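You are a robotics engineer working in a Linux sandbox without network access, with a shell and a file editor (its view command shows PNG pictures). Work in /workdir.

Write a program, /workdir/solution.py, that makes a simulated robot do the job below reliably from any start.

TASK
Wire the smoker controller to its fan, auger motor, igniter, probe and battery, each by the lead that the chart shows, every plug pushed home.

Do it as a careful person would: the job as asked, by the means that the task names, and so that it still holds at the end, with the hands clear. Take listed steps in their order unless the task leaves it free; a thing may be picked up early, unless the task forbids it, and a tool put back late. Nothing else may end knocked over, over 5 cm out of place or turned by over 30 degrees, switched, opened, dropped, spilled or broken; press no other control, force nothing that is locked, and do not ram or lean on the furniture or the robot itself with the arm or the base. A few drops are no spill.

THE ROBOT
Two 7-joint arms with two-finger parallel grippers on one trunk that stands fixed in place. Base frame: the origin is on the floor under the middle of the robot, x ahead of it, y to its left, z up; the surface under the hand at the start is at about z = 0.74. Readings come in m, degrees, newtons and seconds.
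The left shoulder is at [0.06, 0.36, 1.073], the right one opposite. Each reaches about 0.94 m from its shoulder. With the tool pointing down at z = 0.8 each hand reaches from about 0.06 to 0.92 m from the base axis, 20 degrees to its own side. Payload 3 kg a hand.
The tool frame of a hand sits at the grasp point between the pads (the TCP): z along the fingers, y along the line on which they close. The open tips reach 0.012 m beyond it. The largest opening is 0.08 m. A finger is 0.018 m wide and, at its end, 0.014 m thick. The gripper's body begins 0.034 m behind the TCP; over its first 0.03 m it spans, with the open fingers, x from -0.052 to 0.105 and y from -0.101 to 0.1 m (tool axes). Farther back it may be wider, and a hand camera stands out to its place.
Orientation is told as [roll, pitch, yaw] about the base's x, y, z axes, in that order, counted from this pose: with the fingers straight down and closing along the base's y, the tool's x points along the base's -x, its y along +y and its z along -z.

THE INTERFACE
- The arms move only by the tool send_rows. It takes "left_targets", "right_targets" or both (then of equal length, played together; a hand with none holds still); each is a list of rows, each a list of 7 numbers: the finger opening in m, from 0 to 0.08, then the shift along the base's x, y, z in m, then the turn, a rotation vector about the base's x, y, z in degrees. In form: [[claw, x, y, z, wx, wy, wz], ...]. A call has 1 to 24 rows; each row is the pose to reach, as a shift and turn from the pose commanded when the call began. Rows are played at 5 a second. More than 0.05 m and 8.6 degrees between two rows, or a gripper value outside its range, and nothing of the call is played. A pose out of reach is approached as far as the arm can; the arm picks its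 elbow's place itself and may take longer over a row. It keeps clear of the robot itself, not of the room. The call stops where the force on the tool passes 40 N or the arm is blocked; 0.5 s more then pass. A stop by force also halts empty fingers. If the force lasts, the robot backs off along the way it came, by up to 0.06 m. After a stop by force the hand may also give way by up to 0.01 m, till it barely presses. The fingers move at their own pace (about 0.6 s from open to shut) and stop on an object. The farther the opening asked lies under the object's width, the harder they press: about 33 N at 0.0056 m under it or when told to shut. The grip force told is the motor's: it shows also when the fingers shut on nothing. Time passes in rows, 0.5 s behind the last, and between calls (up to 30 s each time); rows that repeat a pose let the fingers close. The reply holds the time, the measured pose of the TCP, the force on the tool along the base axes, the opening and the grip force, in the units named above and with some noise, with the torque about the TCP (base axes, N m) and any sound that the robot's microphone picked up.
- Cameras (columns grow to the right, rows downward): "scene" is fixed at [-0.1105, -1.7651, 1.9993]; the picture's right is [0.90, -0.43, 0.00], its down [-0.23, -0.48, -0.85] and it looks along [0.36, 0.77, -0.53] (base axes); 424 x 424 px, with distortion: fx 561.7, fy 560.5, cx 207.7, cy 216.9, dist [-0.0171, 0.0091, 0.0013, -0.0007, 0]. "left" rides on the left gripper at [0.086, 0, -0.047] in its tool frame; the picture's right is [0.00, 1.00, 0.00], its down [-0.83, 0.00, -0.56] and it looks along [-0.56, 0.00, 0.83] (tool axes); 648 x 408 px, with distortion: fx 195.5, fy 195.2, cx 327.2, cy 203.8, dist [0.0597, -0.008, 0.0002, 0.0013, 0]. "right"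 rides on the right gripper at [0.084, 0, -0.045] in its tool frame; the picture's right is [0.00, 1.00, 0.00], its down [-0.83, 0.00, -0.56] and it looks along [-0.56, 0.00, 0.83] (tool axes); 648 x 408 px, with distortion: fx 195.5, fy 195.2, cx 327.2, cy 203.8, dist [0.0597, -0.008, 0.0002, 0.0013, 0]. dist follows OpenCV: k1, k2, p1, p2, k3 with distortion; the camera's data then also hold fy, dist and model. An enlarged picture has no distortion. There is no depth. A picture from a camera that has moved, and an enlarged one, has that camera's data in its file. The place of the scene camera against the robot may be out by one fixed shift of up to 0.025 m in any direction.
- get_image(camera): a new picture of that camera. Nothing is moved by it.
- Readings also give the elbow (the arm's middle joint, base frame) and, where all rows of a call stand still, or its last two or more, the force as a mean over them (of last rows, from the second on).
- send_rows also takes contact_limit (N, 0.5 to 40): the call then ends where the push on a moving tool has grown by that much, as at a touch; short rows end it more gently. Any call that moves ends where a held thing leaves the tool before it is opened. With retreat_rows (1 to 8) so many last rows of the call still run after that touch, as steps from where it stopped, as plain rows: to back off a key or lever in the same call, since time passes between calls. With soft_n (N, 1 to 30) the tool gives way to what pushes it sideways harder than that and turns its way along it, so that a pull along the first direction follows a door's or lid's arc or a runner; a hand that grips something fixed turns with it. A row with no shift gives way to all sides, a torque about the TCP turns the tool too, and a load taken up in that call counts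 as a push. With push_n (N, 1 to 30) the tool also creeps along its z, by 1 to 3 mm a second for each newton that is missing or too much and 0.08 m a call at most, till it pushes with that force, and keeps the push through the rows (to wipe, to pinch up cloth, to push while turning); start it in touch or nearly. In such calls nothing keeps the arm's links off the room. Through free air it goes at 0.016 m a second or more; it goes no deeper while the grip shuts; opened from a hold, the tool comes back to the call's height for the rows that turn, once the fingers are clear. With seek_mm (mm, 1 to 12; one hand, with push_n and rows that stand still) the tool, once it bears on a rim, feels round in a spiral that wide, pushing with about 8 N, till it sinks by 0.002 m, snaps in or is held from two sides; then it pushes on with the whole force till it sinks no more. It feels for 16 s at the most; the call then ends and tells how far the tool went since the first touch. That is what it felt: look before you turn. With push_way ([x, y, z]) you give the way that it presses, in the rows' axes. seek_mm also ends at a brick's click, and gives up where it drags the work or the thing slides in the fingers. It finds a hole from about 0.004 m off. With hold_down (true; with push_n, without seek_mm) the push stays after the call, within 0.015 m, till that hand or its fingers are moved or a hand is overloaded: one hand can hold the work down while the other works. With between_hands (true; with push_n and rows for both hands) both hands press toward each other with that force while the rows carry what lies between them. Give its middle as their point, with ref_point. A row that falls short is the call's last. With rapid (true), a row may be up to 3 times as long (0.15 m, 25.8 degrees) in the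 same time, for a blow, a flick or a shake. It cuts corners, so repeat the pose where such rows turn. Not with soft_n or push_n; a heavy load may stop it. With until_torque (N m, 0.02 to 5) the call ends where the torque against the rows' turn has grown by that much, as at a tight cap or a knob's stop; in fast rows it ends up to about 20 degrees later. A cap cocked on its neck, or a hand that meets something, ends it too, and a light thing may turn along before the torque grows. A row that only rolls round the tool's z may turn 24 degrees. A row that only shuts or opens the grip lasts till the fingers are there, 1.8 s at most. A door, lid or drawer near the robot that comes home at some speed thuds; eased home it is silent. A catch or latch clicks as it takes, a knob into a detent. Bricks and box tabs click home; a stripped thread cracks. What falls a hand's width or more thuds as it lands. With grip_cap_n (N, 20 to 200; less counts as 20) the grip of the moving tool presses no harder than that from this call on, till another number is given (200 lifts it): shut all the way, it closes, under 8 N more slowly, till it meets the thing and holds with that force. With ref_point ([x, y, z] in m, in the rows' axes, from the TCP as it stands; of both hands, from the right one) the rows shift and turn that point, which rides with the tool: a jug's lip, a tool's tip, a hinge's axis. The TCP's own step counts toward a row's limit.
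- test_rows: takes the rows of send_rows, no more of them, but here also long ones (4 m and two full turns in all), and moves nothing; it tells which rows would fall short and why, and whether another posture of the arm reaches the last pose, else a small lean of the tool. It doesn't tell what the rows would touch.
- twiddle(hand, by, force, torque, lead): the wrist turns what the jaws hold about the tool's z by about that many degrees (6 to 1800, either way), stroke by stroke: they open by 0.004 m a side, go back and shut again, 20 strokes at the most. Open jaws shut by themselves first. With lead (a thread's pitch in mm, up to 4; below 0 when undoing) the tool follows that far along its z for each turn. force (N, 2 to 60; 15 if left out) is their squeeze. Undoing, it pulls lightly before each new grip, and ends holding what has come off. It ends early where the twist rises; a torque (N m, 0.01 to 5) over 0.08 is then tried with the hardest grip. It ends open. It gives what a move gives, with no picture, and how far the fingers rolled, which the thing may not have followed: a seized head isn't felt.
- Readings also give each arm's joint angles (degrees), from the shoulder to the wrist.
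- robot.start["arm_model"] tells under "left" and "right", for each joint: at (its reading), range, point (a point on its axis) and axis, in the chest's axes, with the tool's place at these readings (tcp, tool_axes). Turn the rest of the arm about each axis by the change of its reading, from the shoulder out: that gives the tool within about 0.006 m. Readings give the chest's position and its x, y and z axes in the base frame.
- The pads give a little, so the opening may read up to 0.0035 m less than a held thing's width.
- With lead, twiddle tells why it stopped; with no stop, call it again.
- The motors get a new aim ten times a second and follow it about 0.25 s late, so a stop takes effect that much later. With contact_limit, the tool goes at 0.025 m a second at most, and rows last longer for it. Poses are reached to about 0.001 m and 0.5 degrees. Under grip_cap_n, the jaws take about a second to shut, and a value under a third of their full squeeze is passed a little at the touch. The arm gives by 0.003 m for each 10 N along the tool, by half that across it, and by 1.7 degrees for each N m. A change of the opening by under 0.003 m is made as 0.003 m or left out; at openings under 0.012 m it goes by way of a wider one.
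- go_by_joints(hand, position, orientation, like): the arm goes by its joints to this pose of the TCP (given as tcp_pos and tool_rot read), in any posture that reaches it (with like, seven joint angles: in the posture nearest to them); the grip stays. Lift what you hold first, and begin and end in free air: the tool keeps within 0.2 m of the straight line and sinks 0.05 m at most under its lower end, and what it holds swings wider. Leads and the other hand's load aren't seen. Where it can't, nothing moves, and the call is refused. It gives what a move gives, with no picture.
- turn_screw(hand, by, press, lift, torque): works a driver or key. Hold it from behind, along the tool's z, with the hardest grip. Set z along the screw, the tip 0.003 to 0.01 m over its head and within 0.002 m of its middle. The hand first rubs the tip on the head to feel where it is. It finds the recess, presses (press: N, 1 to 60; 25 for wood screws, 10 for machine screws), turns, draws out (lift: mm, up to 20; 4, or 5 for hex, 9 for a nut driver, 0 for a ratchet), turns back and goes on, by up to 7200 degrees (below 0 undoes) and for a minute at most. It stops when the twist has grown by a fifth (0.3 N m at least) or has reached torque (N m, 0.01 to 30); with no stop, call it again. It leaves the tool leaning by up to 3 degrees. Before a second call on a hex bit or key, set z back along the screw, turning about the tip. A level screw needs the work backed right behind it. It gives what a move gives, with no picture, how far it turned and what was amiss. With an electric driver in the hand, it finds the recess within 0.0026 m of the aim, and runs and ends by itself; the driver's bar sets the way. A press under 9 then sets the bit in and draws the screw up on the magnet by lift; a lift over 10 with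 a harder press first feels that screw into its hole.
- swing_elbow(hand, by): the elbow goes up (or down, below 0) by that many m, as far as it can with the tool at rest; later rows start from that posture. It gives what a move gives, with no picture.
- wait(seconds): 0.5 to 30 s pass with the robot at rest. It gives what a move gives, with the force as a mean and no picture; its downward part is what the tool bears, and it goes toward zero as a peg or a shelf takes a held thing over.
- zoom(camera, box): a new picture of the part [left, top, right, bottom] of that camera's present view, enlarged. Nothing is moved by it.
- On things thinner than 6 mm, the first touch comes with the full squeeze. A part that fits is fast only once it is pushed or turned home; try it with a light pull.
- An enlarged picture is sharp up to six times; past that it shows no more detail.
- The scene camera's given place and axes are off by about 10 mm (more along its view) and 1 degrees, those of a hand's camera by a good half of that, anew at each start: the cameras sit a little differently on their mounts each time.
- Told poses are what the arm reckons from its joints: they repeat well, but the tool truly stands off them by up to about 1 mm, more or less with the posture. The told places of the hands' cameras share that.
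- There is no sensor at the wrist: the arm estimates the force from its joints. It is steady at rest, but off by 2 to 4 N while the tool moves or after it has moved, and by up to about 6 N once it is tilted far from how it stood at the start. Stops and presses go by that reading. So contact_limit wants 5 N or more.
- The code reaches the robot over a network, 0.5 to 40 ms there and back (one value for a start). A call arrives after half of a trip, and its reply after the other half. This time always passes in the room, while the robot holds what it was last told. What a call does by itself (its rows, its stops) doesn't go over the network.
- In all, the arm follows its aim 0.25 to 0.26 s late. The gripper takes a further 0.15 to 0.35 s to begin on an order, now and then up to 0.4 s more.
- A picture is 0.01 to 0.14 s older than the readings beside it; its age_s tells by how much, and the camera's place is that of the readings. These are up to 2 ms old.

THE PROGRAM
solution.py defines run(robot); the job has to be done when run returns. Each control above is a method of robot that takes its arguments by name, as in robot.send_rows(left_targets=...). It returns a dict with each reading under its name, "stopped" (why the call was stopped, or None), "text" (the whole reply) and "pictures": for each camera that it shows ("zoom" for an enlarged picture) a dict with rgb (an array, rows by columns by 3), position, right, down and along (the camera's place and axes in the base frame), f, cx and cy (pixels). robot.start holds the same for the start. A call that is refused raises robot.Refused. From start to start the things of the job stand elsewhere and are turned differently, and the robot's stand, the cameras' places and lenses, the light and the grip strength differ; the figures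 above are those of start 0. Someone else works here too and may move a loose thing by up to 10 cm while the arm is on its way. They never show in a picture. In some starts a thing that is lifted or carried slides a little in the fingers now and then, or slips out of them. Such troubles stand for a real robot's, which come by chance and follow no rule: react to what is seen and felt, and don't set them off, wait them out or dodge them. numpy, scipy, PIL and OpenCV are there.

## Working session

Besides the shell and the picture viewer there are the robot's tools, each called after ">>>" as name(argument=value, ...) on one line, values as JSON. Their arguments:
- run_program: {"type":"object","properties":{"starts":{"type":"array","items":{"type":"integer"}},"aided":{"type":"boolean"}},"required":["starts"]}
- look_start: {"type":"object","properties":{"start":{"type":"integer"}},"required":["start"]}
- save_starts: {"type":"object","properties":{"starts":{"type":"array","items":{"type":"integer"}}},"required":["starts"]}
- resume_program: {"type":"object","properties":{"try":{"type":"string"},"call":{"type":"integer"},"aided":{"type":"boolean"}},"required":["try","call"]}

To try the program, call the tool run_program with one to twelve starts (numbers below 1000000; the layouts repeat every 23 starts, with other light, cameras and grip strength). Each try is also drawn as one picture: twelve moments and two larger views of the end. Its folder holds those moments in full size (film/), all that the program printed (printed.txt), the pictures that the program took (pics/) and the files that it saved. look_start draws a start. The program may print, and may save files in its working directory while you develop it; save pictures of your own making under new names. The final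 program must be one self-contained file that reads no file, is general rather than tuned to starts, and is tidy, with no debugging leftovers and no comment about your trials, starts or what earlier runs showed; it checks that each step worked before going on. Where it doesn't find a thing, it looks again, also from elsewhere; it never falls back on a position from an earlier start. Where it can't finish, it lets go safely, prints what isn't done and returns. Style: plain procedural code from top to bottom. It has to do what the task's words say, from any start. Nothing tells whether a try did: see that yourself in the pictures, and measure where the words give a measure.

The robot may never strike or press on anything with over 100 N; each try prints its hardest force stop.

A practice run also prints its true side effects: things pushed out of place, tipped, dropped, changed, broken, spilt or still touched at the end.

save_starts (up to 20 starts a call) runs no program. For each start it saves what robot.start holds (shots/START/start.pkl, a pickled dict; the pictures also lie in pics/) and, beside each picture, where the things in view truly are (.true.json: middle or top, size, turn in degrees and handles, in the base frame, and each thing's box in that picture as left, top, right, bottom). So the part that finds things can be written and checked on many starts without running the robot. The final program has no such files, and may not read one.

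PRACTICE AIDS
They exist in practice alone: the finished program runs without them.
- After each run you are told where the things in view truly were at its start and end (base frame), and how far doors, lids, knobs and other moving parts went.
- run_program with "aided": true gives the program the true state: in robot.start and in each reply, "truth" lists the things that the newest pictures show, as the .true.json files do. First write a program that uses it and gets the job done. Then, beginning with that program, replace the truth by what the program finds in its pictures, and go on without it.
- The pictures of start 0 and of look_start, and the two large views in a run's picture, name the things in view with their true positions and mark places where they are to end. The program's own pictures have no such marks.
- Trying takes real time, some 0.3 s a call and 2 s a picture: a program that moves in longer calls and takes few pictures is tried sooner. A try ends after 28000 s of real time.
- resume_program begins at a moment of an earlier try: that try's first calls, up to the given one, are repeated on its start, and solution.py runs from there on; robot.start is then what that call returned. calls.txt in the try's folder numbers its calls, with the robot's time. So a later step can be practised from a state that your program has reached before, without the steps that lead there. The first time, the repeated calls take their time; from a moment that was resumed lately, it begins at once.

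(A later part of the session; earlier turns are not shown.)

```bash
cd /workdir && cat src/a_base.py src/f_plan.py
```

```text
"""Wire the smoker controller to its five devices with the leads that the chart names."""

from itertools import combinations, product
from types import SimpleNamespace

import cv2
import numpy as np
from scipy import ndimage, sparse
from scipy.optimize import least_squares, linear_sum_assignment
from scipy.sparse.csgraph import connected_components, dijkstra
from scipy.spatial import cKDTree
from scipy.spatial.transform import Rotation

PORTS = ("FAN", "AUGER", "IGNITER", "PROBE", "POWER")
HANDS = ("left", "right")
SIDE = {"left": 1.0, "right": -1.0}
UP = np.array([0.0, 0.0, 1.0])
TOOL_DOWN = np.diag([-1.0, 1.0, -1.0])
POSTURE = [0.0, 15.0, 0.0, 115.0, 0.0, 70.0, 0.0]  # joint angles with the elbow up and the wrist unwound
REACH = 0.795  # from shoulder to wrist
ROW_TURN = 8.3
FAST, STEADY, SLOW, CREEP = 0.045, 0.025, 0.012, 0.005  # m for each row
PUSH = 22.0  # N on a plug
GIVE = 0.0003  # m that an arm yields for each N

# Sizes of the things, in m.
TABLE_GUESS = 0.74
SOCKET_HEIGHT = 0.046
SOCKET_PITCH = 0.042
HOLE_RADIUS, RING_RADIUS = 0.0033, 0.0083
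BOARD_EDGE = 0.012
PLUG_RADIUS, PLUG_LENGTH = 0.0065, 0.0265
PIN_IN = -0.0065  # this close to home, a plug's pin is past the rim of the hole
LEG = 0.225  # from a plug's middle to the bend halfway along its lead

# How a plug is held: the lean of the hand, and the TCP's place behind and above the plug's middle.
LEAN = 24.0
GRIP_BACK, GRIP_UP = 0.011, 0.0085
PLUG_OPENING = 0.022
PINCH_BACK = -0.002
PINCH_SKEWS = np.array([0.0, -12.0, 12.0, -24.0, 24.0, -36.0, 36.0])
READY = 0.175  # this far from the panel a hand fits beside a plug, and the table's edge is not too near
# Heights of the TCP over the table: with the fingertips on it, while carrying, and clear of everything.
TOUCH, CARRY, HOVER = 0.015, 0.085, 0.18


class CannotFinish(Exception):
    """The job cannot be taken any further."""


# ---------------------------------------------------------------- geometry

def unit(v):
    return v / np.linalg.norm(v, axis=-1, keepdims=True)


def wrap(degrees):
    return (degrees + 180.0) % 360.0 - 180.0


def direction(heading, tilt=0.0):
    h, t = np.broadcast_arrays(np.radians(heading), np.radians(tilt))
    return np.stack([np.cos(h) * np.cos(t), np.sin(h) * np.cos(t), np.sin(t)], axis=-1)


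def heading_of(v):
    return np.degrees(np.arctan2(v[..., 1], v[..., 0]))


def tool_axes(heading, lean, roll=0.0):
    """Fingers down, leaning towards the heading, the camera on the side facing away from it."""
    angles = np.stack(np.broadcast_arrays(heading, roll, -lean), axis=-1)
    return Rotation.from_euler("ZXY", angles, degrees=True).as_matrix() @ TOOL_DOWN


def pose(position, heading, lean=LEAN, roll=0.0):
    """One pose, or an array of them, as position, heading, lean and roll."""
    return np.stack(np.broadcast_arrays(*np.transpose(position), heading, lean, roll), axis=-1).astype(float)


def shifted(start, shift):
    return start + np.concatenate([shift, np.zeros_like(shift)], axis=-1)


def turn_between(start, end):
    return Rotation.from_matrix(end @ start.T).as_rotvec(degrees=True)


# ---------------------------------------------------------------- moving

def listen(job, reply):
    """Keep the sounds that a reply of the robot tells of."""
    job.heard += " ".join(line for line in reply["text"].splitlines() if line.startswith("heard"))
    return reply


def measured_pose(job, hand):
    """Position, heading, lean and roll of a tool; the heading is counted on past half a turn."""
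    turn = Rotation.from_euler("xyz", job.reading[hand + "_tool_rot"], degrees=True)
    heading, roll, pitch = turn.as_euler("ZXY", degrees=True)
    known = job.aim[hand][3] if hand in job.aim else 0.0
    return pose(job.reading[hand + "_tcp_pos"], known + wrap(heading - known), -pitch, roll)


def force_on(job, hand):
    return np.array(job.reading[hand + "_wrist_force"])


def steps_through(start, waypoints, speed):
    """Poses through the waypoints, no farther apart than a row may be."""
    steps = []
    for end in waypoints:
        turn = np.linalg.norm(end[3:] - start[3:]) * 1.03
        count = max(np.linalg.norm(end[:3] - start[:3]) / speed, turn / ROW_TURN, 1.0)
        count = int(np.ceil(count - 1e-6))
        steps += [start + (end - start) * (k + 1) / count for k in range(count)]
        start = end
    return steps


def rows_for(start, steps, opening):
    axes = tool_axes(*start[3:])
    return [[float(opening), *(step[:3] - start[:3]).tolist(),
             *turn_between(axes, tool_axes(*step[3:])).tolist()] for step in steps]


def play(job, steps, **options):
    """Send one call's worth of poses for each named hand. Tells whether nothing stopped them."""
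    rows = {hand + "_targets": rows_for(job.aim[hand], poses, job.opening[hand]) for hand, poses in steps.items()}
    job.reading = listen(job, job.robot.send_rows(**rows, **options))
    stopped = job.reading["stopped"]
    job.aim.update({hand: measured_pose(job, hand) if stopped else poses[-1] for hand, poses in steps.items()})
    return not stopped


def move(job, paths, speed=FAST, settle=0, **options):
    """Take each named hand through its waypoints, all at once. Tells whether they arrived."""
    steps = {hand: steps_through(job.aim[hand], path, speed) for hand, path in paths.items()}
    count = max(len(s) for s in steps.values()) + settle
    steps = {hand: s + [s[-1]] * (count - len(s)) for hand, s in steps.items()}
    for first in range(0, count, 22):
        arrived = play(job, {hand: s[first:first + 22] for hand, s in steps.items()}, **options)
        for hand in HANDS:
            now = measured_pose(job, hand)
            gap = np.abs(now - job.aim[hand])
            if (gap[:3].max() > 0.004 or gap[3:].max() > 2.0) and np.linalg.norm(force_on(job, hand)) < 8:
                job.aim[hand] = now
                arrived = arrived and hand not in paths
        if not arrived:
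            return False
    return True


def unwind(job, hand, goal):
    """Take an arm to a high pose by its joints, which brings it back to its usual posture."""
    move(job, {hand: [shifted(job.aim[hand], UP * max(goal[2] - job.aim[hand][2], 0.0))]})
    turn = Rotation.from_matrix(tool_axes(*goal[3:]) @ TOOL_DOWN).as_euler("xyz", degrees=True)
    try:
        job.reading = listen(job, job.robot.go_by_joints(hand=hand, position=goal[:3].tolist(),
                                                         orientation=turn.tolist(), like=POSTURE))
    except job.robot.Refused:
        return
    job.aim[hand] = goal
    job.aim[hand] = measured_pose(job, hand)


def set_fingers(job, hand, opening):
    """Open or shut the fingers where the hand stands, and tell how far apart they end."""
    job.opening[hand] = opening
    play(job, {hand: [job.aim[hand]] * 2})
    return job.reading[hand + "_width"]


# ---------------------------------------------------------------- cameras

def camera_axes(picture):
    return Rotation.from_matrix(np.column_stack([picture[k] for k in ("right", "down", "along")])).as_matrix()


def read_mount(start, hand):
    """The told place of a hand's camera in its tool frame, and its lens."""
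    picture = start["pictures"][hand]
    tool = Rotation.from_euler("xyz", start[hand + "_tool_rot"], degrees=True).as_matrix() @ TOOL_DOWN
    return SimpleNamespace(origin=tool.T @ (np.array(picture["position"]) - start[hand + "_tcp_pos"]),
                           axes=tool.T @ camera_axes(picture), lens=picture, error=np.zeros(6))


def place_camera(view, error):
    """Set a view's camera to its told place, corrected by the error of the mount."""
    view.origin = view.told_origin + view.told_axes @ error[:3]
    view.axes = view.told_axes @ Rotation.from_rotvec(error[3:]).as_matrix()


def zoom_box(job, hand, points):
    """The part of a hand camera's present picture that holds the points."""
    mount, now = job.mount[hand], measured_pose(job, hand)
    lens, tool = mount.lens, tool_axes(*now[3:])
    camera = SimpleNamespace(told_origin=now[:3] + tool @ mount.origin, told_axes=tool @ mount.axes)
    place_camera(camera, mount.error)
    seen = (points - camera.origin) @ camera.axes
    flat = seen[:, :2] / np.maximum(seen[:, 2:], 0.01)
    square = np.minimum((flat ** 2).sum(axis=1, keepdims=True), 4.0)
    k1, k2 = lens.get("dist", (0.0, 0.0))[:2]
    pixels = flat * (1 + k1 * square + k2 * square ** 2) * lens["f"] + [lens["cx"], lens["cy"]]
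    size = np.array(lens["rgb"].shape[1::-1])
    low = np.clip(np.floor(pixels.min(axis=0)), 0, size - 40)
    high = np.clip(np.ceil(pixels.max(axis=0)), low + 40, size)
    return [int(v) for v in (*low, *high)]


def look(job, hand, points):
    """An enlarged picture of the points from a hand's camera."""
    picture = listen(job, job.robot.zoom(camera=hand, box=zoom_box(job, hand, points)))["pictures"]["zoom"]
    view = SimpleNamespace(hand=hand, rgb=np.asarray(picture["rgb"]), focal=picture["f"],
                           centre=np.array([picture["cx"], picture["cy"]]) - 0.5,
                           told_origin=np.array(picture["position"]), told_axes=camera_axes(picture))
    place_camera(view, job.mount[hand].error)
    return view


def corners(middle, *halves):
    """The corners of the box that reaches from the middle by each half edge, both ways."""
    points = np.array([middle], float)
    for half in halves:
        points = np.vstack([points - half, points + half])
    return points


def project(view, points):
    seen = (points - view.origin) @ view.axes
    return seen[..., :2] / np.maximum(seen[..., 2:], 1e-3) * view.focal + view.centre


def rays(view, pixels):
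    flat = (np.asarray(pixels, float) - view.centre) / view.focal
    return unit(np.concatenate([flat, np.ones_like(flat[..., :1])], axis=-1) @ view.axes.T)


def on_plane(view, pixels, point, normal):
    way = rays(view, pixels)
    return view.origin + way * ((point - view.origin) @ normal / (way @ normal))[..., None]


def resample(view, points, image=None):
    """What a view shows at a grid of points, and where it shows anything."""
    image = view.rgb if image is None else image
    pixels = project(view, points).astype(np.float32)
    inside = ((pixels >= 0) & (pixels <= np.array(image.shape[1::-1]) - 1)).all(axis=-1)
    return cv2.remap(image, pixels[..., 0], pixels[..., 1], cv2.INTER_LINEAR,
                     borderMode=cv2.BORDER_REPLICATE), inside


def grid(corner, across, down, width, height):
    return corner + np.arange(width)[None, :, None] * across + np.arange(height)[:, None, None] * down


# ---------------------------------------------------------------- where a hand can go and grip

def hand_points():
    """Points on the outside of a hand, in its tool frame: body, block, camera and fingertips."""
    body = [(x, y, -0.034) for x in (-0.022, 0.022) for y in np.linspace(-0.102, 0.102, 11)]
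    wider = [(x, y, -0.06) for x in (-0.032, 0.032) for y in (-0.102, 0.102)]
    block = [(-0.053, y, -0.046) for y in (-0.016, 0.016)]
    camera = [(x, y, z) for x, z in ((0.088, -0.04), (0.106, -0.06)) for y in (-0.024, 0.0, 0.024)]
    tips = [(x, y, 0.012) for x in (-0.009, 0.009) for y in (-0.034, 0.0, 0.034)]
    return np.array(body + wider + block + camera + tips)


def clearance(job, poses, plugged):
    """How far a hand down at the table stays off the panel and off the plugs in the given sockets."""
    points = poses[:, None, :3] + hand_points() @ tool_axes(*poses[:, 3:].T).transpose(0, 2, 1)
    out, left, up = panel_place(job, points)
    sockets = panel_place(job, job.sockets)[1]
    wall = np.where(up < -0.028, BOARD_EDGE, 0.0)
    for socket in plugged:
        wall[(np.abs(left - sockets[socket]) < 0.022) & (up < 0.018)] = 0.045
    wall[(left > sockets.max() + 0.13) | (left < sockets.min() - 0.13)] = -1.0
    return (out - wall).min(axis=1)


def wrist_turn(job, hand, poses):
    """How far poses head outwards from the line of the arm, counted the way round that the wrist can turn."""
    return wrap(SIDE[hand] * (poses[..., 3] - heading_of(poses[..., :3] - job.shoulder[hand])) + 28) - 28


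def within_turn(job, hand, poses):
    """The poses with their headings counted that way round."""
    heading = heading_of(poses[..., :3] - job.shoulder[hand]) + SIDE[hand] * wrist_turn(job, hand, poses)
    return pose(poses[..., :3], heading, poses[..., 4])


def arm_line(job, hand, poses):
    """The way from the shoulder to the wrist."""
    return poses[..., :3] - 0.207 * tool_axes(*poses[..., 3:].T)[..., 2] - job.shoulder[hand]


def in_reach(job, hand, poses, most_turn=105):
    turn = wrist_turn(job, hand, poses)
    return (np.linalg.norm(arm_line(job, hand, poses), axis=-1) < REACH) & (turn > -175) & (turn < most_turn)


def grip_poses(job, middles, headings, back=GRIP_BACK):
    """Poses with the fingertips on the table, so far behind each of the middles."""
    places = np.atleast_2d(middles - np.asarray(back)[..., None] * direction(headings))
    return pose(np.c_[places[:, :2], np.full(len(places), job.table + TOUCH)], headings)


def socket_pose(job, socket, out):
    """The pose that holds a plug in line with a socket, so far short of home."""
    return pose(job.sockets[socket] - job.inward * (PLUG_LENGTH / 2 + GRIP_BACK + out) + UP * GRIP_UP, job.ahead)


def hands_for(job, socket):
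    """The hands that can push a plug into a socket."""
    return [hand for hand in HANDS if in_reach(job, hand, socket_pose(job, socket, -0.01))]


def covered(job, image, poses, inner, outer, length=0.008):
    """The share of two strips, one on each side of each pose, that a map shows as covered, added up."""
    along, across = (values.ravel() for values in np.meshgrid(np.linspace(-length, length, 5), np.linspace(inner, outer, 7)))
    ahead, aside = direction(poses[:, 3, None]), direction(poses[:, 3, None] + 90)
    return sum(map_value(job, image, poses[:, None, :3] + along[:, None] * ahead + side * across[:, None] * aside).mean(axis=1)
               for side in (-1, 1))


def clutter(job, scene, lead, poses, opening):
    """About how many cables would come under the fingers, or between them beside the lead; a plug counts for more."""
    things = scene.shares.max(axis=0)
    things += 2 * cv2.morphologyEx(things, cv2.MORPH_OPEN, cv2.getStructuringElement(cv2.MORPH_ELLIPSE, (9, 9)))
    return 4 * (covered(job, things, poses, opening / 2, opening / 2 + 0.015)
                + covered(job, other_leads(scene.shares, lead), poses, 0.0, opening / 2))


def tried_before(job, poses):
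    """How often a pose close to each of these has been tried for the present lead."""
    tried = np.reshape(job.tried, (-1, 1, 6))
    return ((np.linalg.norm(poses[:, :2] - tried[..., :2], axis=2) < 0.018)
            & (np.abs(wrap(poses[:, 3] - tried[..., 3])) < 40)).sum(axis=0)


def plug_grips(job, scene, plug, socket, room=0.006):
    """The ways to take a plug to a socket, with what speaks against each. Fingers that shut askew turn it straight."""
    grips = []
    for skew in (0, -12, 12, -24, 24):
        poses = grip_poses(job, plug.middle - 0.006 * direction(plug.heading), plug.heading + skew, GRIP_BACK - 0.006)
        opening = PLUG_OPENING + 0.0003 * abs(skew)
        cables = clutter(job, scene, plug.lead, poses, opening + 0.002)[0]
        if clearance(job, poses, job.home)[0] < room or cables > 2.2:
            continue
        cost = 1.5 * cables + 0.6 * tried_before(job, poses)[0] + 0.0005 * skew ** 2
        grips += [SimpleNamespace(hand=hand, lead=plug.lead, socket=socket, place=plug.middle, opening=opening,
                                  pose=within_turn(job, hand, poses[0]), widths=(0.0095, 0.0145),
                                  cost=cost + 0.1 * (SIDE[hand] * poses[0, 1] < 0) + 0.3 * job.misses[hand]
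                                  + 0.02 * max(wrist_turn(job, hand, poses[0]) - 100, 0))
                  for hand in hands_for(job, socket) if in_reach(job, hand, poses, 130)[0]]
    return grips


def pinches(job, scene, lead, places, tangents):
    """The ways to pinch a cable at places where it runs along the tangents, with what speaks against each."""
    which = np.repeat(np.arange(len(places)), len(PINCH_SKEWS))
    skews = np.tile(PINCH_SKEWS, len(places))
    poses = grip_poses(job, places[which], tangents[which] + skews, PINCH_BACK)
    own = cv2.blur(scene.shares[lead], (5, 5))
    own /= max(np.percentile(map_value(job, own, places), 70), 0.2)
    openings = np.array([0.02, 0.034])
    costs = np.array([2 * clutter(job, scene, lead, poses, opening) + 20 * (opening - 0.02)
                      + 1.2 * covered(job, own, poses, 0.004, opening / 2) for opening in openings])
    rest = 0.8 * tried_before(job, poses) + 0.5 * np.maximum(1 - map_value(job, own, places[which]), 0) + 0.0007 * skews ** 2
    rest[clearance(job, poses, job.home) < 0.005] = np.inf
    return which, poses, openings[costs.argmin(axis=0)], costs.min(axis=0) + rest


def cable_grips(job, scene, lie, off_bend):
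    """For each hand and either way round, the best pinch along a lead's cable, about so far from its bend."""
    usable = np.flatnonzero(lie.from_plug > 0.035)[::2]
    if len(usable) == 0:
        return []
    inwards = job.ahead + wrap(2 * (cable_headings(lie.points, lie.points[usable]) - job.ahead)) / 2
    grips = []
    for tangents, extra in ((inwards, 0.0), (inwards + 180, 0.2)):
        which, poses, openings, costs = pinches(job, scene, lie.lead, lie.points[usable], tangents)
        costs += 14 * np.abs(lie.off_bend[usable[which]] - off_bend) + extra
        for hand in HANDS:
            possible = np.where(in_reach(job, hand, poses), costs + 0.2 * (SIDE[hand] * poses[:, 1] < 0), np.inf)
            best = np.argmin(possible)
            point = usable[which[best]]
            if np.isfinite(possible[best]):
                grips.append(SimpleNamespace(hand=hand, lead=lie.lead, place=lie.points[point], tangent=tangents[which[best]],
                                             pose=within_turn(job, hand, poses[best]), opening=openings[best],
                                             cost=possible[best], hang=LEG + max(LEG - lie.from_plug[point], 0.0)))
    return grips


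# ---------------------------------------------------------------- where a lead is to lie

def edge_margin(job, points):
    """How far the outermost of the points is from the table's edges."""
    out, left, _ = panel_place(job, points)
    return np.min([job.free[1] - out, job.free[2] - left, left - job.free[3]], axis=0).min(axis=-1)


def in_front_of(job, lead, points):
    """From zero to one, how much points lie where a lead is to hang between its sockets."""
    left = panel_place(job, points)[1]
    first, last = np.sort(panel_place(job, job.sockets[job.ports[lead]])[1])
    return np.clip(np.minimum(left - first, last - left) / 0.02 + 2, 0, 1)


def socket_on(job, lead, side):
    """The left or the right one of a lead's sockets."""
    return max(job.ports[lead], key=lambda socket: side * job.sockets[socket] @ job.left)


def taking_costs(job, scene, lead, middles, headings, socket):
    """What speaks against a plug lying so, if it is to be taken to a socket next."""
    poses = grip_poses(job, middles, headings)
    reached = np.any([in_reach(job, hand, shifted(poses, -0.02 * SIDE[hand] * job.left), 140)
                      for hand in hands_for(job, socket)], axis=0)
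    others = cv2.blur(other_leads(scene.shares, lead), (9, 9))
    return (2.5 * ~reached + 5 * covered(job, others, poses, 0.0, 0.035, 0.03)
            + 60 * np.maximum(0.02 - clearance(job, poses, job.home), 0))


def ready_costs(job, scene, lead, bends, pointings):
    """What speaks against a lead lying so just before it is wired: its first socket should face its middle."""
    costs = 40 * np.maximum(READY - panel_place(job, bends)[0], 0) + 0.06 * np.abs(np.abs(wrap(pointings - job.ahead)) - 90)
    for side in (-1, 1):
        mine = np.sign(direction(pointings) @ job.left) == side
        first = socket_on(job, lead, -side)
        costs[mine] += (12 * np.maximum(np.abs((bends[mine] - job.sockets[first]) @ job.left + 0.12 * side) - 0.025, 0)
                        + 1.2 * job.unplugged.count(first))
        for leg in (-1, 1):
            middles = bends[mine] + 0.21 * direction(pointings[mine]) + 0.022 * leg * direction(pointings[mine] + 90)
            costs[mine] += 0.7 * taking_costs(job, scene, lead, middles, pointings[mine], socket_on(job, lead, leg))
    return costs


def waiting_costs(job, lead, points):
    """What speaks against a lead's points lying so while the leads before it are wired."""
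    costs = 0.6 * np.abs((points.mean(axis=1) - job.sockets[job.ports[lead]].mean(axis=0)) @ job.left)
    for earlier in range(len(PORTS)):
        inside = in_front_of(job, earlier, points)
        near = np.linalg.norm(job.sockets[job.ports[earlier]] - points[:, :1], axis=2).min(axis=1) < 0.16
        costs += (6 if earlier == job.lead else 0.8 * (earlier < lead)) * (inside.mean(axis=1) + 0.3 * (inside[:, 0] + near))
    return costs


def plan_laying(job, scene, grip):
    """Add to a grip on a loose lead where to lay that lead down, and what speaks against that."""
    lie, present = scene.lies[grip.lead], grip.lead == job.lead
    out, aside, pointings = (values.ravel() for values in np.meshgrid(
        np.arange(READY + 0.015, 0.06, -0.015), np.arange(job.free[3] + 0.04, job.free[2] - 0.04, 0.02),
        job.ahead + np.outer([-1, 1], np.arange(60, 121, 15))))
    bends = on_panel(job, out, aside, -SOCKET_HEIGHT)
    along = np.r_[0, np.repeat(np.linspace(0.02, grip.hang, 8), 2)][:, None]
    across = np.r_[0, np.tile([-0.022, 0.022], 8)][:, None]
    points = bends[:, None] + along * direction(pointings)[:, None] + across * direction(pointings + 90)[:, None]
    crowd = other_leads(scene.shares, grip.lead) + (0 if present else 2 * scene.shares[job.lead])
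    others = map_value(job, cv2.GaussianBlur(crowd, (0, 0), 12), points)
    costs = (np.clip((0.075 - edge_margin(job, points)) / 0.025, 0, 5) ** 2 + 3 * others[:, 0]
             + (8 if present else 14) * others.mean(axis=1)
             + np.clip((0.05 - panel_place(job, points)[0].min(axis=1)) / 0.02, 0, 3) ** 2)
    for other in scene.lies:
        if other and other is not lie:
            costs += np.clip(2.5 - np.linalg.norm(points - other.bend, axis=2).min(axis=1) / 0.02, 0, 1.5)
    costs += ready_costs(job, scene, grip.lead, bends, pointings) if present else waiting_costs(job, grip.lead, points)
    poses = grip_poses(job, bends, grip.tangent + pointings - heading_of(lie.middle - grip.place), PINCH_BACK)
    starts = shifted(poses, grip.hang * direction(pointings))
    allowed = in_reach(job, grip.hand, poses) & in_reach(job, grip.hand, starts) & (clearance(job, poses, job.home) > 0.02)
    costs += 0.002 * np.abs(within_turn(job, grip.hand, poses)[:, 3] - grip.pose[3])
    costs += 0.4 * tried_before(job, pose(bends, pointings))
    best = np.argmin(np.where(allowed, costs, np.inf))
    grip.goal, grip.pointing = within_turn(job, grip.hand, poses[best]), pointings[best]
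    grip.cost += costs[best] if allowed[best] else np.inf
    return grip


def lifting_grip(job, scene, lie):
    """The best way to move a loose lead: by its bend, where it cannot hook on to anything. None if there is none."""
    off_bend = (0.0, 0.0, 0.03, 0.015)[job.moves[lie.lead] % 4] if lie.lead == job.lead else 0.0
    grips = [plan_laying(job, scene, grip) for grip in cable_grips(job, scene, lie, off_bend)]
    return min((grip for grip in grips if np.isfinite(grip.cost)), key=lambda grip: grip.cost, default=None)


def legs_meet(lie, plugs):
    """Whether the two legs of a lead touch or cross between its plugs and its bend."""
    span = np.mean([plug.middle for plug in plugs], axis=0) - lie.bend
    along, across = ((lie.points - lie.bend) @ direction(heading_of(span) + turn) for turn in (0, 90))
    slices = [across[np.abs(along - place) < 0.004] for place in np.arange(0.04, np.linalg.norm(span) - 0.035, 0.008)]
    return any(len(part) and np.ptp(part) < 0.011 for part in slices)


def plugging_grip(job, scene):
    """The best way to take the present lead's next plug to its socket, or None.

    A lead stays free of loops if it lies along the panel, the plug nearer to the panel goes first, into the socket
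    on the side of the bend, and each plug is turned to the panel the short way.
    """
    plugs, sockets, lie = scene.plugs[job.lead], open_sockets(job, job.lead), scene.lies[job.lead]
    if len(plugs) < len(sockets) or (len(sockets) == 2 and lie is None):
        return None
    if len(sockets) == 1:
        plug, socket, misfit = plugs[0], sockets[0], 0.0
        side = 1 if socket == socket_on(job, job.lead, 1) else -1
    else:
        pointing = heading_of(plugs[0].middle + plugs[1].middle - 2 * lie.bend)
        side = 1 if direction(pointing) @ job.left > 0 else -1
        plug = max(plugs, key=lambda plug: plug.middle @ direction(pointing - 90 * side))
        socket = socket_on(job, job.lead, -side)
        misfit = (20 * max(abs((job.sockets[socket] - lie.bend) @ job.left * side - 0.12) - 0.05, 0)
                  + 20 * max(0.15 - panel_place(job, lie.bend)[0], 0)
                  + 0.04 * max(abs(wrap(pointing - job.ahead - 90 * side)) - 15, 0) + 1.6 * legs_meet(lie, plugs)
                  + 1.0 * any(other and other is not lie and lies_on(job, scene, other, lie) for other in scene.lies))
    grips = [grip for grip in plug_grips(job, scene, plug, socket) if -45 < (grip.pose[3] - job.ahead) * side < 170]
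    for grip in grips:
        grip.cost += misfit
    return min(grips, key=lambda grip: grip.cost, default=None)


def resting_pose(job, scene, grip):
    """A free place, close to where a plug was taken, to lay it down again."""
    out, left = (values.ravel() for values in np.meshgrid(np.arange(-0.03, 0.016, 0.015), np.arange(-0.03, 0.031, 0.015)))
    middles = on_panel(job, READY + out, panel_place(job, grip.place)[1] + left, -SOCKET_HEIGHT)
    headings = np.full(len(middles), grip.pose[3])
    poses = grip_poses(job, middles, headings)
    costs = (taking_costs(job, scene, grip.lead, middles, headings, grip.socket)
             + 4 * np.linalg.norm(middles - grip.place, axis=1) + 100 * ~in_reach(job, grip.hand, poses))
    return poses[np.argmin(costs)]
```

```bash
cd /workdir && cat src/g_act.py
```

```text
# ---------------------------------------------------------------- taking and putting down

def at_height(job, start, height):
    return shifted(start, UP * (job.table + height - start[2]))


def parked(job, hand):
    return pose([0.63, 0.58 * SIDE[hand], job.table + 0.27], 0, 0)


def hover_over(job, hand, target):
    """Bring a hand high over a pose, with the other one out of its way."""
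    other, goal = HANDS[hand == "left"], at_height(job, target, HOVER)
    return move(job, {hand: [goal], other: [parked(job, other)]}, settle=1) or move(job, {hand: [goal]}, settle=1)


def rise(job, hand, opening=PLUG_OPENING + 0.002):
    """Let go and lift the hand clear of everything."""
    set_fingers(job, hand, max(job.opening[hand], opening))
    start = job.aim[hand]
    back = -job.inward * np.clip(0.06 - panel_place(job, start[:3])[0], 0, 0.04)
    top = at_height(job, shifted(start, back), max(HOVER, start[2] - job.table))
    move(job, {hand: [shifted(start, UP * 0.025 + 0.1 * back), top]}, STEADY)


def touch_down(job, hand, goal, depth):
    """Lower a hand to a pose at the table, ever more slowly. Tells whether nothing stopped it on the way."""
    steps = [job.aim[hand]]
    for height, speed in ((0.045, STEADY), (0.02, SLOW)):
        if steps[-1][2] > goal[2] + height:
            steps += steps_through(steps[-1], [shifted(goal, UP * height)], speed)
    if len(steps) > 1 and not move(job, {hand: steps[1:]}):
        return False
    steps = steps_through(job.aim[hand], [shifted(goal, UP * 0.004)], CREEP)
    steps += steps_through(steps[-1], [shifted(goal, -UP * depth)], 0.002)
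    return move(job, {hand: steps}, contact_limit=15) or np.linalg.norm((job.aim[hand] - goal)[:3]) < 0.003


def close_look(job, scene, hand, place):
    """Renew the map around a place from the hand above it. Gives the view, and that part of the map."""
    view = look(job, hand, corners(place, job.left * 0.066, job.inward * 0.066))
    points = table_grid(job)
    rows, columns = np.nonzero(np.abs(points - place)[..., :2].max(axis=2) < 0.06)
    part = np.s_[rows.min():rows.max() + 1, columns.min():columns.max() + 1]
    image, inside = resample(view, points[part])
    shares = lead_shares(job, image, ground_of(image, 60)) * inside
    scene.shares[(..., *part)] = np.where(inside, shares, scene.shares[(..., *part)])
    return view, shares, points[part]


def aim_at_plug(job, scene, grip):
    """See exactly how a plug lies and aim the grip at it. Tells whether it is still there to be taken."""
    view, shares, points = close_look(job, scene, grip.hand, grip.place)
    near = [plug for plug in find_plugs(job, view, shares, grip.lead, points)
            if plug.score > 0.55 and np.linalg.norm(plug.middle - grip.place) < 0.014]
    grips = near and [better for better in plug_grips(job, scene, max(near, key=lambda plug: plug.score), grip.socket, 0.002)
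                      if better.hand == grip.hand and abs(better.pose[3] - grip.pose[3]) < 35]
    if grips:
        best = min(grips, key=lambda better: better.cost)
        grip.pose, job.opening[grip.hand] = best.pose, best.opening
    return bool(grips)


def aim_at_cable(job, scene, grip):
    """See exactly where a cable can be pinched and aim the grip there. Tells whether it is still there to be taken."""
    _, shares, points = close_look(job, scene, grip.hand, grip.place)
    seen = cable_points(shares[grip.lead], points)
    places = seen[np.linalg.norm(seen - grip.place, axis=1) < 0.022]
    if len(places) == 0 or np.median(cKDTree(scene.lies[grip.lead].points).query(places)[0]) > 0.008:
        return False
    turns = wrap(2 * (cable_headings(seen, places) - grip.tangent)) / 2
    which, poses, openings, costs = pinches(job, scene, grip.lead, places, grip.tangent + turns)
    costs += 15 * np.linalg.norm(places[which] - grip.place, axis=1) + 0.004 * np.abs(turns[which])
    costs[~in_reach(job, grip.hand, poses) | (np.abs(wrap(poses[:, 3] - grip.pose[3])) > 35)] = np.inf
    best = np.argmin(costs)
    alone = covered(job, other_leads(scene.shares, grip.lead), poses[[best]], 0.0, openings[best] / 2 + 0.004)[0] < 0.04
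    grip.pose, grip.widths = within_turn(job, grip.hand, poses[best]), (0.0008, 0.0085 if alone else 0.0044)
    grip.goal[3] += turns[which[best]]
    job.opening[grip.hand] = openings[best]
    return np.isfinite(costs[best])


def holding(job, grip):
    return grip.widths[0] < job.reading[grip.hand + "_width"] < grip.widths[1]


def take(job, scene, grip, aim):
    """Carry out a grip and lift it a little. Tells whether the hand holds; if not, it is clear again."""
    hand, planned = grip.hand, grip.pose.copy()
    job.opening[hand] = grip.opening
    if not hover_over(job, hand, grip.pose):
        job.misses[hand] += 1
    elif aim(job, scene, grip) and touch_down(job, hand, grip.pose, 0.0012):
        set_fingers(job, hand, 0.0)
        if holding(job, grip) and move(job, {hand: [at_height(job, grip.pose, 0.05)]}, STEADY) and holding(job, grip):
            return True
    job.tried.append(planned)
    rise(job, hand)
    return False


def carry(job, grip, waypoints, speed=STEADY, **options):
    """Take what is held through the waypoints, kept within reach and off the panel. Tells whether it still holds."""
    steps = np.array(steps_through(job.aim[grip.hand], waypoints, speed))
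    arm = arm_line(job, grip.hand, steps)
    steps = shifted(steps, -unit(arm) * np.maximum(np.linalg.norm(arm, axis=1, keepdims=True) - REACH, 0))
    short = np.maximum(0.02 - clearance(job, steps, job.home), 0) * (steps[:, 2] < job.table + HOVER)
    return move(job, {grip.hand: list(shifted(steps, -np.outer(short, job.inward)))}, **options) and holding(job, grip)


def put_down(job, grip, goal):
    """Lay what is still held at a pose on the table, let go and rise."""
    height = max(job.aim[grip.hand][2] - job.table, CARRY)
    if holding(job, grip) and carry(job, grip, [at_height(job, job.aim[grip.hand], height), at_height(job, goal, height)]):
        touch_down(job, grip.hand, goal, -0.003)
    rise(job, grip.hand)


def shake_off(job, hand):
    """Tip a hand well inside the table's edges, so that a cable that has caught on a finger slides off."""
    place = on_panel(job, 0.13, np.clip(panel_place(job, job.aim[hand][:3])[1], -0.4, 0.4), HOVER - SOCKET_HEIGHT)
    heading = job.ahead - 90 * SIDE[hand]
    move(job, {hand: [pose(place, heading, 0.0), pose(place, heading, 62.0)]}, STEADY, settle=3)


def move_lead(job, scene, grip):
    """Lift a loose lead until it hangs free, lay it down with its legs trailing, and see that it has left the hand.

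    The hand keeps its lean throughout: the cable is stiff enough to swing its plugs aside if the pinch tilts.
    """
    job.moves[grip.lead] += 1
    if not take(job, scene, grip, aim_at_cable):
        return
    legs, top = grip.hang * direction(grip.pointing), grip.hang + 0.045
    descent = [at_height(job, shifted(grip.goal, legs * along), TOUCH + grip.hang * up)
               for along, up in ((0.92, 0.95), (0.55, 0.68), (0.2, 0.32), (0.0, 0.1))]
    if not carry(job, grip, [at_height(job, grip.pose, top)], contact_limit=12):
        job.tried.append(grip.pose)
        put_down(job, grip, grip.pose)
    elif carry(job, grip, [at_height(job, shifted(grip.goal, legs), top)], 0.035) and carry(job, grip, descent):
        move(job, {grip.hand: [shifted(grip.goal, UP * 0.004)]}, CREEP)
        job.tried.append(pose(grip.goal[:3], grip.pointing))
        rise(job, grip.hand, 0.032)
        _, shares, points = close_look(job, scene, grip.hand, grip.goal[:3])
        if (np.linalg.norm(cable_points(shares[grip.lead], points) - grip.goal[:3], axis=1) < 0.03).sum() > 8:
            return
    else:
        put_down(job, grip, grip.goal)
    shake_off(job, grip.hand)
```

```bash
cd /workdir && cat src/h_insert.py src/z_run.py
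```

```text
# ---------------------------------------------------------------- plugging in

def sight_socket(job, grip):
    """With the held plug just under its socket, see the ring. Gives the pose that brings the plug home, or None."""
    hand, socket = grip.hand, job.sockets[grip.socket]
    if not move(job, {hand: [shifted(socket_pose(job, grip.socket, 0.026), -UP * 0.02)]}, STEADY, settle=2):
        return None
    job.aim[hand] = measured_pose(job, hand)
    view = look(job, hand, corners(job.aim[hand][:3], job.left * 0.025, UP * 0.026))
    rings = on_plane(view, find_rings(view, socket, job.left, 0.016, 0.016, 0.00025), socket, job.inward)
    return shifted(socket_pose(job, grip.socket, 0.0), rings[0] - socket if len(rings) == 1 else 0 * socket)


def press(job, hand, steps, **options):
    """Push the held plug at the panel while the hand goes through the poses. Tells whether it snapped home."""
    before = len(job.heard)
    play(job, {hand: steps}, push_n=PUSH, push_way=job.inward.tolist(), **options)
    load = -force_on(job, hand) @ job.inward
    if load > 12:
        play(job, {hand: [shifted(job.aim[hand], -job.inward * GIVE * (load - 4))] * 2})
    job.aim[hand] = measured_pose(job, hand)
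    return "snap" in job.heard[before:]


def rocked(job, start, pivot, by):
    """A pose that leans more by so many degrees, turned about the pivot."""
    arm = Rotation.from_rotvec(-by * job.left, degrees=True).apply(start[:3] - pivot)
    return pose(pivot + arm, start[3], start[4] + by, start[5])


def push_in(job, grip, home):
    """Feel for the hole and push; rock a plug that sticks in it. Tells whether it snapped home."""
    hand = grip.hand
    if not move(job, {hand: [shifted(home, -job.inward * 0.024), shifted(home, -job.inward * 0.012)]}, SLOW, settle=1):
        return False
    if press(job, hand, [job.aim[hand]] * 2, seek_mm=4):
        return True
    if (job.aim[hand] - home)[:3] @ job.inward < PIN_IN or not holding(job, grip):
        return False
    return any(press(job, hand, [rocked(job, job.aim[hand], job.sockets[grip.socket], by * part)
                                 for part in np.clip(np.arange(-2, 10) / 7, 0, 1)], soft_n=6)
               for by in (10, -16))


def plug_in(job, scene, grip):
    """Bring the held plug to its socket and push it home; if that fails, lay it down again."""
    hand = grip.hand
    start, goal = at_height(job, job.aim[hand], CARRY), at_height(job, socket_pose(job, grip.socket, 0.045), CARRY)
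    turned = start + (goal - start) * min(0.12 / np.linalg.norm((goal - start)[:3]), 1.0)
    turned[3] = goal[3]
    sighted = sight_socket(job, grip) if carry(job, grip, [start, turned, goal]) else None
    if sighted is not None:
        aside = job.bias[hand]
        for _ in range(2):
            snapped = holding(job, grip) and push_in(job, grip, shifted(sighted, aside))
            depth = (job.aim[hand] - sighted)[:3] @ job.inward
            if depth > PIN_IN:
                aside = np.clip((job.aim[hand] - sighted)[:3] - depth * job.inward, -0.004, 0.004)
            if snapped:
                job.bias[hand], job.misses = (job.bias[hand] + aside) / 2, dict.fromkeys(HANDS, 0)
                job.home[grip.socket], grip.home = grip, pose(job.aim[hand][:3], job.ahead)
                rise(job, hand)
                return
            move(job, {hand: [shifted(job.aim[hand], -job.inward * (0.024 + depth))]}, CREEP)
        job.misses[hand] += 1
    job.tried.append(grip.pose)
    put_down(job, grip, resting_pose(job, scene, grip))


def unplug(job, scene, socket):
    """Pull a plug out again and lay it near where it was taken, so that its lead can be laid out anew."""
    grip = job.home[socket]
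    hand, above = grip.hand, shifted(grip.home, UP * 0.025 - job.inward * 0.003)
    job.opening[hand] = PLUG_OPENING
    if (hover_over(job, hand, shifted(grip.home, -job.inward * 0.04)) and move(job, {hand: [above]}, STEADY)
            and move(job, {hand: [grip.home]}, CREEP, settle=1)):
        set_fingers(job, hand, 0.0)
        if holding(job, grip) and move(job, {hand: [shifted(grip.home, -job.inward * 0.026)]}, CREEP) and holding(job, grip):
            del job.home[socket]
            job.unplugged.append(socket)
            job.tried, job.moves[grip.lead], job.misses = [grip.pose] * 2, 0, dict.fromkeys(HANDS, 0)
            put_down(job, grip, resting_pose(job, scene, grip))
            return
    rise(job, hand)


def check_sockets(job):
    """Look at the panel, and count every socket whose hole can be seen as open again."""
    job.heard = ""
    move(job, {hand: [pose(on_panel(job, 0.12, 0.22 * side, 0.13), job.ahead, 25)] for hand, side in SIDE.items()}, settle=1)
    for hand, side in SIDE.items():
        for aside, reach in ((0.0, 0.12), (0.3 * side, 0.18)):
            middle = on_panel(job, 0, aside, 0)
            view = look(job, hand, corners(middle, job.left * reach, UP * 0.045))
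            for ring in on_plane(view, find_rings(view, middle, job.left, reach + 0.04, 0.04), job.middle, job.inward):
                gaps = np.linalg.norm(job.sockets - ring, axis=1)
                if gaps.min() < 0.006:
                    job.home.pop(np.argmin(gaps), None)


# ---------------------------------------------------------------- the job

def in_the_way(job, lie):
    """Whether the present lead, once plugged in, would hang over a loose one or keep the hand from its bend."""
    return (in_front_of(job, job.lead, lie.points).mean() + in_front_of(job, job.lead, lie.bend) > 0.2
            or np.linalg.norm(job.sockets[job.ports[job.lead]] - lie.bend, axis=1).min() < 0.15)


def make_room(job, scene):
    """Move one loose lead that is in the way of the present one, or about to fall. Tells whether there was one."""
    present, loose = scene.lies[job.lead], [lie for lie in scene.lies if lie]
    above = {lie.lead: [other.lead for other in loose if other is not lie and lies_on(job, scene, other, lie)] for lie in loose}
    wanted = {lie.lead for lie in loose if lie is not present and edge_margin(job, lie.points) < 0.005}
    if present:
        wanted |= set(above[job.lead]) | {lie.lead for lie in loose if lie is not present and in_the_way(job, lie)}
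    wanted = {lead for lead in wanted if job.moves[lead] < 4}
    wanted |= {upper for lead in wanted for upper in above[lead] if job.moves[upper] < 2}
    grips = [grip for grip in (lifting_grip(job, scene, scene.lies[lead]) for lead in wanted) if grip]
    if grips:
        move_lead(job, scene, min(grips, key=lambda grip: grip.cost + 2.5 * len(above[grip.lead]) + job.moves[grip.lead]))
    return bool(grips)


def advance(job, scene, idle):
    """Plug in one end of the present lead, or else work towards that. Tells whether there was anything to do."""
    grip, lie = plugging_grip(job, scene), scene.lies[job.lead]
    plugged = [socket for socket in job.ports[job.lead] if socket in job.home]
    limit = 3.5 - 0.7 * sum(job.misses.values()) if plugged else 1.0 + 0.5 * job.moves[job.lead] + idle
    if grip and grip.cost < limit:
        if take(job, scene, grip, aim_at_plug):
            plug_in(job, scene, grip)
    elif plugged and idle:
        unplug(job, scene, plugged[0])
    else:
        grip = lie and lifting_grip(job, scene, lie)
        if not grip:
            return False
        move_lead(job, scene, grip)
    return True


def wire(job, lead):
    """Connect one port of the controller to its device."""
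    job.lead, job.tried, job.moves, job.misses = lead, [], [0] * len(PORTS), dict.fromkeys(HANDS, 0)
    idle = 0
    for _ in range(40):
        scene = map_table(job, look_at_table(job, idle))
        idle = 0 if make_room(job, scene) or advance(job, scene, idle) else idle + 1
        if "pop" in job.heard:
            check_sockets(job)
        if not open_sockets(job, lead):
            return
        if idle > 5:
            break
    raise CannotFinish(f"the {PORTS[lead]} lead could not be plugged in")


def wire_all(job):
    """Find the sockets, read labels and chart, and wire the ports in their order until no socket is open."""
    find_controller(job)
    job.ports = read_labels(job, calibrate(job))
    job.colours = read_chart(job)
    measure_table(job, look_at_table(job))
    for _ in range(3 * len(PORTS)):
        wire(job, next(lead for lead in range(len(PORTS)) if open_sockets(job, lead)))
        if len(job.home) == len(job.sockets):
            check_sockets(job)
        if len(job.home) == len(job.sockets):
            return
    raise CannotFinish("plugs keep coming out")


def run(robot):
    chest = np.array(robot.start["chest position"])
    job = SimpleNamespace(robot=robot, reading=robot.start, heard="", aim={}, opening=dict.fromkeys(HANDS, 0.08),
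                          mount={hand: read_mount(robot.start, hand) for hand in HANDS},
                          shoulder={hand: chest + robot.start["arm_model"][hand]["point"][0] for hand in HANDS},
                          bias=dict.fromkeys(HANDS, np.zeros(3)), free=(BOARD_EDGE, 0.34, 0.7, -0.7), ports=None, home={},
                          unplugged=[])
    job.aim = {hand: measured_pose(job, hand) for hand in HANDS}
    try:
        wire_all(job)
        print("All five leads are plugged in at both ends.")
    except (CannotFinish, robot.Refused) as trouble:
        for hand in HANDS:
            if job.opening[hand] == 0.0:
                rise(job, hand)
        missing = [name for lead, name in enumerate(PORTS) if job.ports is None or open_sockets(job, lead)]
        print(f"Not done: {', '.join(missing)} ({trouble}).")
```

```bash
cd /workdir && cat src/d_table.py && python3 dev/brief.py 021_start140 | cut -c1-220 | head -120
```

```text
# ---------------------------------------------------------------- the leads on the table

def ground_of(image, window):
    """A picture without the things in it that are much narrower than the window."""
    small = cv2.resize(image, None, fx=1 / 3, fy=1 / 3, interpolation=cv2.INTER_AREA)
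    return cv2.resize(cv2.medianBlur(small, window // 6 * 2 + 1), image.shape[1::-1])


def lead_shares(job, image, ground):
    """For each lead, how much of each pixel it covers, judged against the colour of the ground."""
    ratio = (cv2.GaussianBlur(image, (0, 0), 0.7) + 4.0) / (ground + 4.0)
    tint = chroma(ratio)
    cast = ground.reshape(-1, 3).mean(axis=0)
    tints = chroma(np.array(job.colours) / (cast / cast.mean()))
    coloured = np.abs(chroma(np.array(job.colours))) > 0.1
    turns = np.abs(np.angle(tint / tints[:, None, None])) + np.where(coloured, 0, 9)[:, None, None]
    shares = np.abs(tint) / np.abs(tints)[:, None, None] * (turns == turns.min(axis=0)) * (turns < 0.6)
    contrast = np.clip((250 / (ground + 4.0)).mean(axis=-1) - 1, 0.12, 0.45)
    shares[~coloured] = (ratio.mean(axis=-1) - 1.02 - 4 * np.maximum(np.abs(tint) - 0.08, 0)) / contrast
    return np.clip(shares * 1.6 - 0.3, 0, 1).astype(np.float32)


def other_leads(shares, lead):
    return np.delete(shares, lead, axis=0).max(axis=0)


def open_sockets(job, lead):
    return [socket for socket in job.ports[lead] if socket not in job.home]


def table_grid(job):
    """Points a millimetre apart, just above the free part of the table."""
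    near, far, left, right = job.free
    return grid(on_panel(job, near, left, 0.004 - SOCKET_HEIGHT), -job.left * 0.001, -job.inward * 0.001,
                int((left - right) * 1000), int((far - near) * 1000))


def map_value(job, image, points):
    """What a map of the table holds at the points; zero beyond it."""
    out, left, _ = panel_place(job, points)
    return ndimage.map_coordinates(image, [1000 * (out - job.free[0]), 1000 * (job.free[2] - left)], order=1)


def measure_table(job, views):
    """Narrow the free part of the table to where its colour goes on."""
    points = table_grid(job)[::4, ::4]
    alike = np.zeros(points.shape[:2], bool)
    for view in views:
        image, inside = resample(view, points)
        image = cv2.medianBlur(image, 5) + 4.0
        colour = np.median(image[:40][inside[:40]], axis=0)
        alike |= inside & (np.abs(chroma(image / colour)) < 0.055)
    depth = np.argmax(np.cumsum(alike.mean(axis=1) - 0.5))
    sums = np.cumsum(alike[:depth].mean(axis=0) - 0.5)
    near, _, left, _ = job.free
    job.free = (near, near + 0.004 * (depth - 1), left - 0.004 * (np.argmin(sums) + 4), left - 0.004 * (np.argmax(sums) - 4))


def plug_pattern():
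    """Places on and around a plug, along and across it from its middle, and what each counts for."""
    along, across = np.mgrid[-0.032:0.0221:0.002, -0.012:0.0121:0.002].reshape(2, -1)
    half, aside = PLUG_LENGTH / 2, np.abs(across)
    body = (np.abs(along) < half - 0.001) & (aside < PLUG_RADIUS - 0.001)
    tail = (along < -half) & (aside < 0.001)
    front = (along > half + 0.004) & (aside < 0.005)
    around = (aside > PLUG_RADIUS + 0.003) | ((along < -half - 0.004) & (aside > 0.005))
    weights = sum(weight * part / part.sum() for weight, part in ((0.75, body), (0.25, tail), (-0.35, front), (-1.0, around)))
    return (along + 1j * across)[weights != 0], weights[weights != 0]


def find_plugs(job, view, shares, lead, points):
    """A lead's plugs in a map made from one view; other leads may hide parts of them."""
    share, others = shares[lead], other_leads(shares, lead)
    pattern, weights = plug_pattern()
    turns = np.exp(1j * np.radians(np.arange(-180, 180, 6)))
    shifts = np.mgrid[-6:7:1.5, -6:7:1.5].reshape(2, -1).T @ [1, 1j]
    places = shifts[:, None, None] + 1000 * pattern * turns[:, None]
    blob = cv2.GaussianBlur(share + 0.5 * others * (cv2.blur(share, (13, 13)) > 0.35), (0, 0), 5)
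    peaks = np.argwhere((blob > 0.5) & (blob == ndimage.maximum_filter(blob, 13)))
    plugs = []
    for row, column in sorted(peaks, key=lambda peak: -blob[tuple(peak)])[:8]:
        own, hidden = (ndimage.map_coordinates(image, [row - places.real, column - places.imag], order=1)
                       for image in (share, others))
        scores = own @ weights + 0.6 * hidden @ np.maximum(weights, 0)
        best = turns[np.argmax(scores.max(axis=0))]
        likely = np.exp((scores - scores.max()) / 0.03) * ((turns / best).real > 0.8)
        shift, turn = likely.sum(axis=1) @ shifts / likely.sum() / 1000, likely.sum(axis=0) @ turns
        middle = points[row, column] + shift.real * job.inward + shift.imag * job.left
        middle = on_plane(view, project(view, middle), UP * (job.table + PLUG_RADIUS), UP)
        plugs.append(SimpleNamespace(lead=lead, middle=middle, heading=job.ahead + np.angle(turn, deg=True),
                                     score=scores.max()))
    return plugs


def cable_points(share, points):
    """Every second point of a map where a lead's share shows its cable."""
    return points[::2, ::2][cv2.blur(share, (3, 3))[::2, ::2] > 0.38]


def cable_headings(points, places):
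    """The direction, one way or the other, in which a cable of these points runs at the places."""
    flat = points[:, 0] + 1j * points[:, 1]
    return np.array([np.angle(((flat[near] - flat[near].mean()) ** 2).sum(), deg=True) / 2
                     for near in cKDTree(points).query_ball_point(places, 0.012)])


def lead_graph(job, scene, lead):
    """Points on a lead, and the lengths between neighbours; a gap that no other lead fills counts as longer."""
    points = cable_points(scene.shares[lead], table_grid(job))
    if len(points) < 30:
        return points[:0], None
    first, second = cKDTree(points).query_pairs(0.02, output_type="ndarray").T
    steps = points[second] - points[first]
    filled = np.min([map_value(job, scene.shares.max(axis=0), points[first] + part * steps) for part in (0.25, 0.5, 0.75)], axis=0)
    lengths = np.linalg.norm(steps, axis=1)
    lengths = lengths * (1 + 10 * lengths) * np.where(filled > 0.25, 1, 4)
    graph = sparse.csr_matrix((lengths, (first, second)), shape=(len(points),) * 2)
    pieces = connected_components(graph, directed=False)[1]
    kept = np.bincount(pieces)[pieces] >= 30
    return points[kept], graph[kept][:, kept]


def trace_lead(job, scene, lead):
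    """How a loose lead lies: its points, how far along it each is from a plug, and its bend."""
    points, graph = lead_graph(job, scene, lead)
    if len(points) == 0:
        return None
    thickest = points[np.argmax(map_value(job, cv2.GaussianBlur(scene.shares[lead], (0, 0), 6), points))]
    ends = [plug.middle for plug in scene.plugs[lead]] or [thickest]
    gaps, nearest = cKDTree(points).query(ends)
    from_plug = (dijkstra(graph, directed=False, indices=nearest) + gaps[:, None]).min(axis=0)
    points, from_plug = points[np.isfinite(from_plug)], from_plug[np.isfinite(from_plug)]
    off_bend = np.abs(from_plug - (np.clip(from_plug.max(), LEG, 1.1 * LEG) if len(ends) == 2 else LEG))
    return SimpleNamespace(lead=lead, points=points, from_plug=from_plug, off_bend=off_bend,
                           bend=points[np.argmin(off_bend)], middle=points.mean(axis=0))


def lies_on(job, scene, upper, lower):
    """Whether one lead hides a part of another."""
    first, second = cKDTree(lower.points).query_pairs(0.012, output_type="ndarray").T
    between = (lower.points[first] + lower.points[second]) / 2
    on_top = map_value(job, scene.shares[upper.lead] - scene.shares[lower.lead], between) > 0.5
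    return (on_top & (cKDTree(upper.points).query(between)[0] < 0.002)).sum() > 4


def map_table(job, views):
    """For each lead, a map of where it is on the table, its loose plugs and, if both are loose, how it lies."""
    points = table_grid(job)
    nearest = np.full(points.shape[:2], np.inf)
    scene = SimpleNamespace(shares=np.zeros((len(PORTS), *nearest.shape), np.float32), plugs=[[] for _ in PORTS])
    found = []
    for view in views:
        image, inside = resample(view, points)
        columns = np.flatnonzero(inside.any(axis=0))
        part = np.s_[..., columns[0]:columns[-1] + 1]
        image, inside, seen_points = image[:, part[1]], inside[part], points[:, part[1]]
        shares = lead_shares(job, image, ground_of(image, 60)) * inside
        distance = np.where(inside, np.linalg.norm(seen_points - view.origin, axis=2), np.inf)
        scene.shares[part] = np.where(distance < nearest[part], shares, scene.shares[part])
        nearest[part] = np.minimum(nearest[part], distance)
        found += [plug for lead in range(len(PORTS)) if open_sockets(job, lead)
                  for plug in find_plugs(job, view, shares, lead, seen_points)]
    for plug in sorted(found, key=lambda plug: -plug.score):
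        plugs = scene.plugs[plug.lead]
        if (plug.score > 0.6 and len(plugs) < len(open_sockets(job, plug.lead))
                and all(np.linalg.norm(plug.middle - other.middle) > 0.019 for other in plugs)):
            plugs.append(plug)
    scene.lies = [trace_lead(job, scene, lead) if len(open_sockets(job, lead)) == 2 else None for lead in range(len(PORTS))]
    return scene


def look_at_table(job, again=0):
    """Four pictures that cover the table, from both hands above it; each time again from another place."""
    out, left = ((0.09, 0.0), (0.12, 0.05), (0.07, -0.05))[again % 3]
    goals = {hand: pose(on_panel(job, out, left + 0.24 * side, 0.19), job.ahead, -20) for hand, side in SIDE.items()}
    for _ in range(3):
        arrived = move(job, {hand: [goal] for hand, goal in goals.items()}, settle=1)
        for hand, goal in goals.items():
            if np.abs(job.reading[hand + "_joint angles"])[[2, 4]].max() > 50:
                unwind(job, hand, goal)
        if arrived:
            break
    return [look(job, hand, corners(on_panel(job, 0.16, aside * side, -SOCKET_HEIGHT), job.left * 0.19, job.inward * 0.16))
            for hand, side in SIDE.items() for aside in (0.13, 0.44)]



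0 #41 o: | make p R s=0.23 c0.29 w=0.0020 z=0.8
1 #59 o: | make r R s=0.23 c1.26 w=0.0020 z=1.0
2 #77 o: | make g L s=0.23 c1.72
3 #96 o: | make o L s=0.22 c0.69 w=0.0020 z=0.9
4 #115 o: d2.92 | adva o L s=0.23 c0.31 w=0.0020 z=0.8
5 #133 o: d0.07 | wire o L body c0.07 ->0 v61 s(2.4 -0.2 -0.8) SNAP
6 #151 o: d0.00 | wire o L body c0.00 ->5 v67 s(2.7 -0.2 -0.5) SNAP
7 #169 r: dinf | adva r R s=0.23 c0.87
8 #187 r: d0.53 | wire r L body c0.53 ->1 v79 s(2.0 0.2 -0.5) SNAP
9 #205 r: d0.06 | wire r L body c0.06 ->6 v85 s(2.6 -0.1 -0.5) SNAP
10 #223 p: d6.14 | adva p R s=0.23 c0.21 w=0.0020 z=0.8
11 #241 p: d0.10 | wire p L body c0.10 ->3 v97 s(4.2 -0.0 -0.6) SNAP
12 #259 p: d0.10 | wire p L body c0.10 ->7 v103 s(2.5 -0.1 -0.5) SNAP
13 #277 g: d10.53 | adva g L s=0.23 c1.69 w=0.0019 z=0.8
14 #295 g: d1.95 | adva g R s=0.20 c1.46
15 #313 g: dinf | adva g R s=0.20 c0.56 w=0.0019 z=1.0
16 #331 g: dinf | adva g R s=0.21 c0.81
17 #349 g: d0.01 | wire g R body c0.01 ->8 v133 s(2.0 1.5 1.8) SNAP
18 #367 g: d0.00 | wire g R body c0.00 ->2 v139 s(2.0 1.4 2.3) SNAP
19 #385 w: dinf
20 #390 w: dinf
21 #395 w: dinf
22 #400 w: dinf
23 #405 w: dinf
24 #410 w: dinf Not done: POWER (the POWER lead could not be plugged in).
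```

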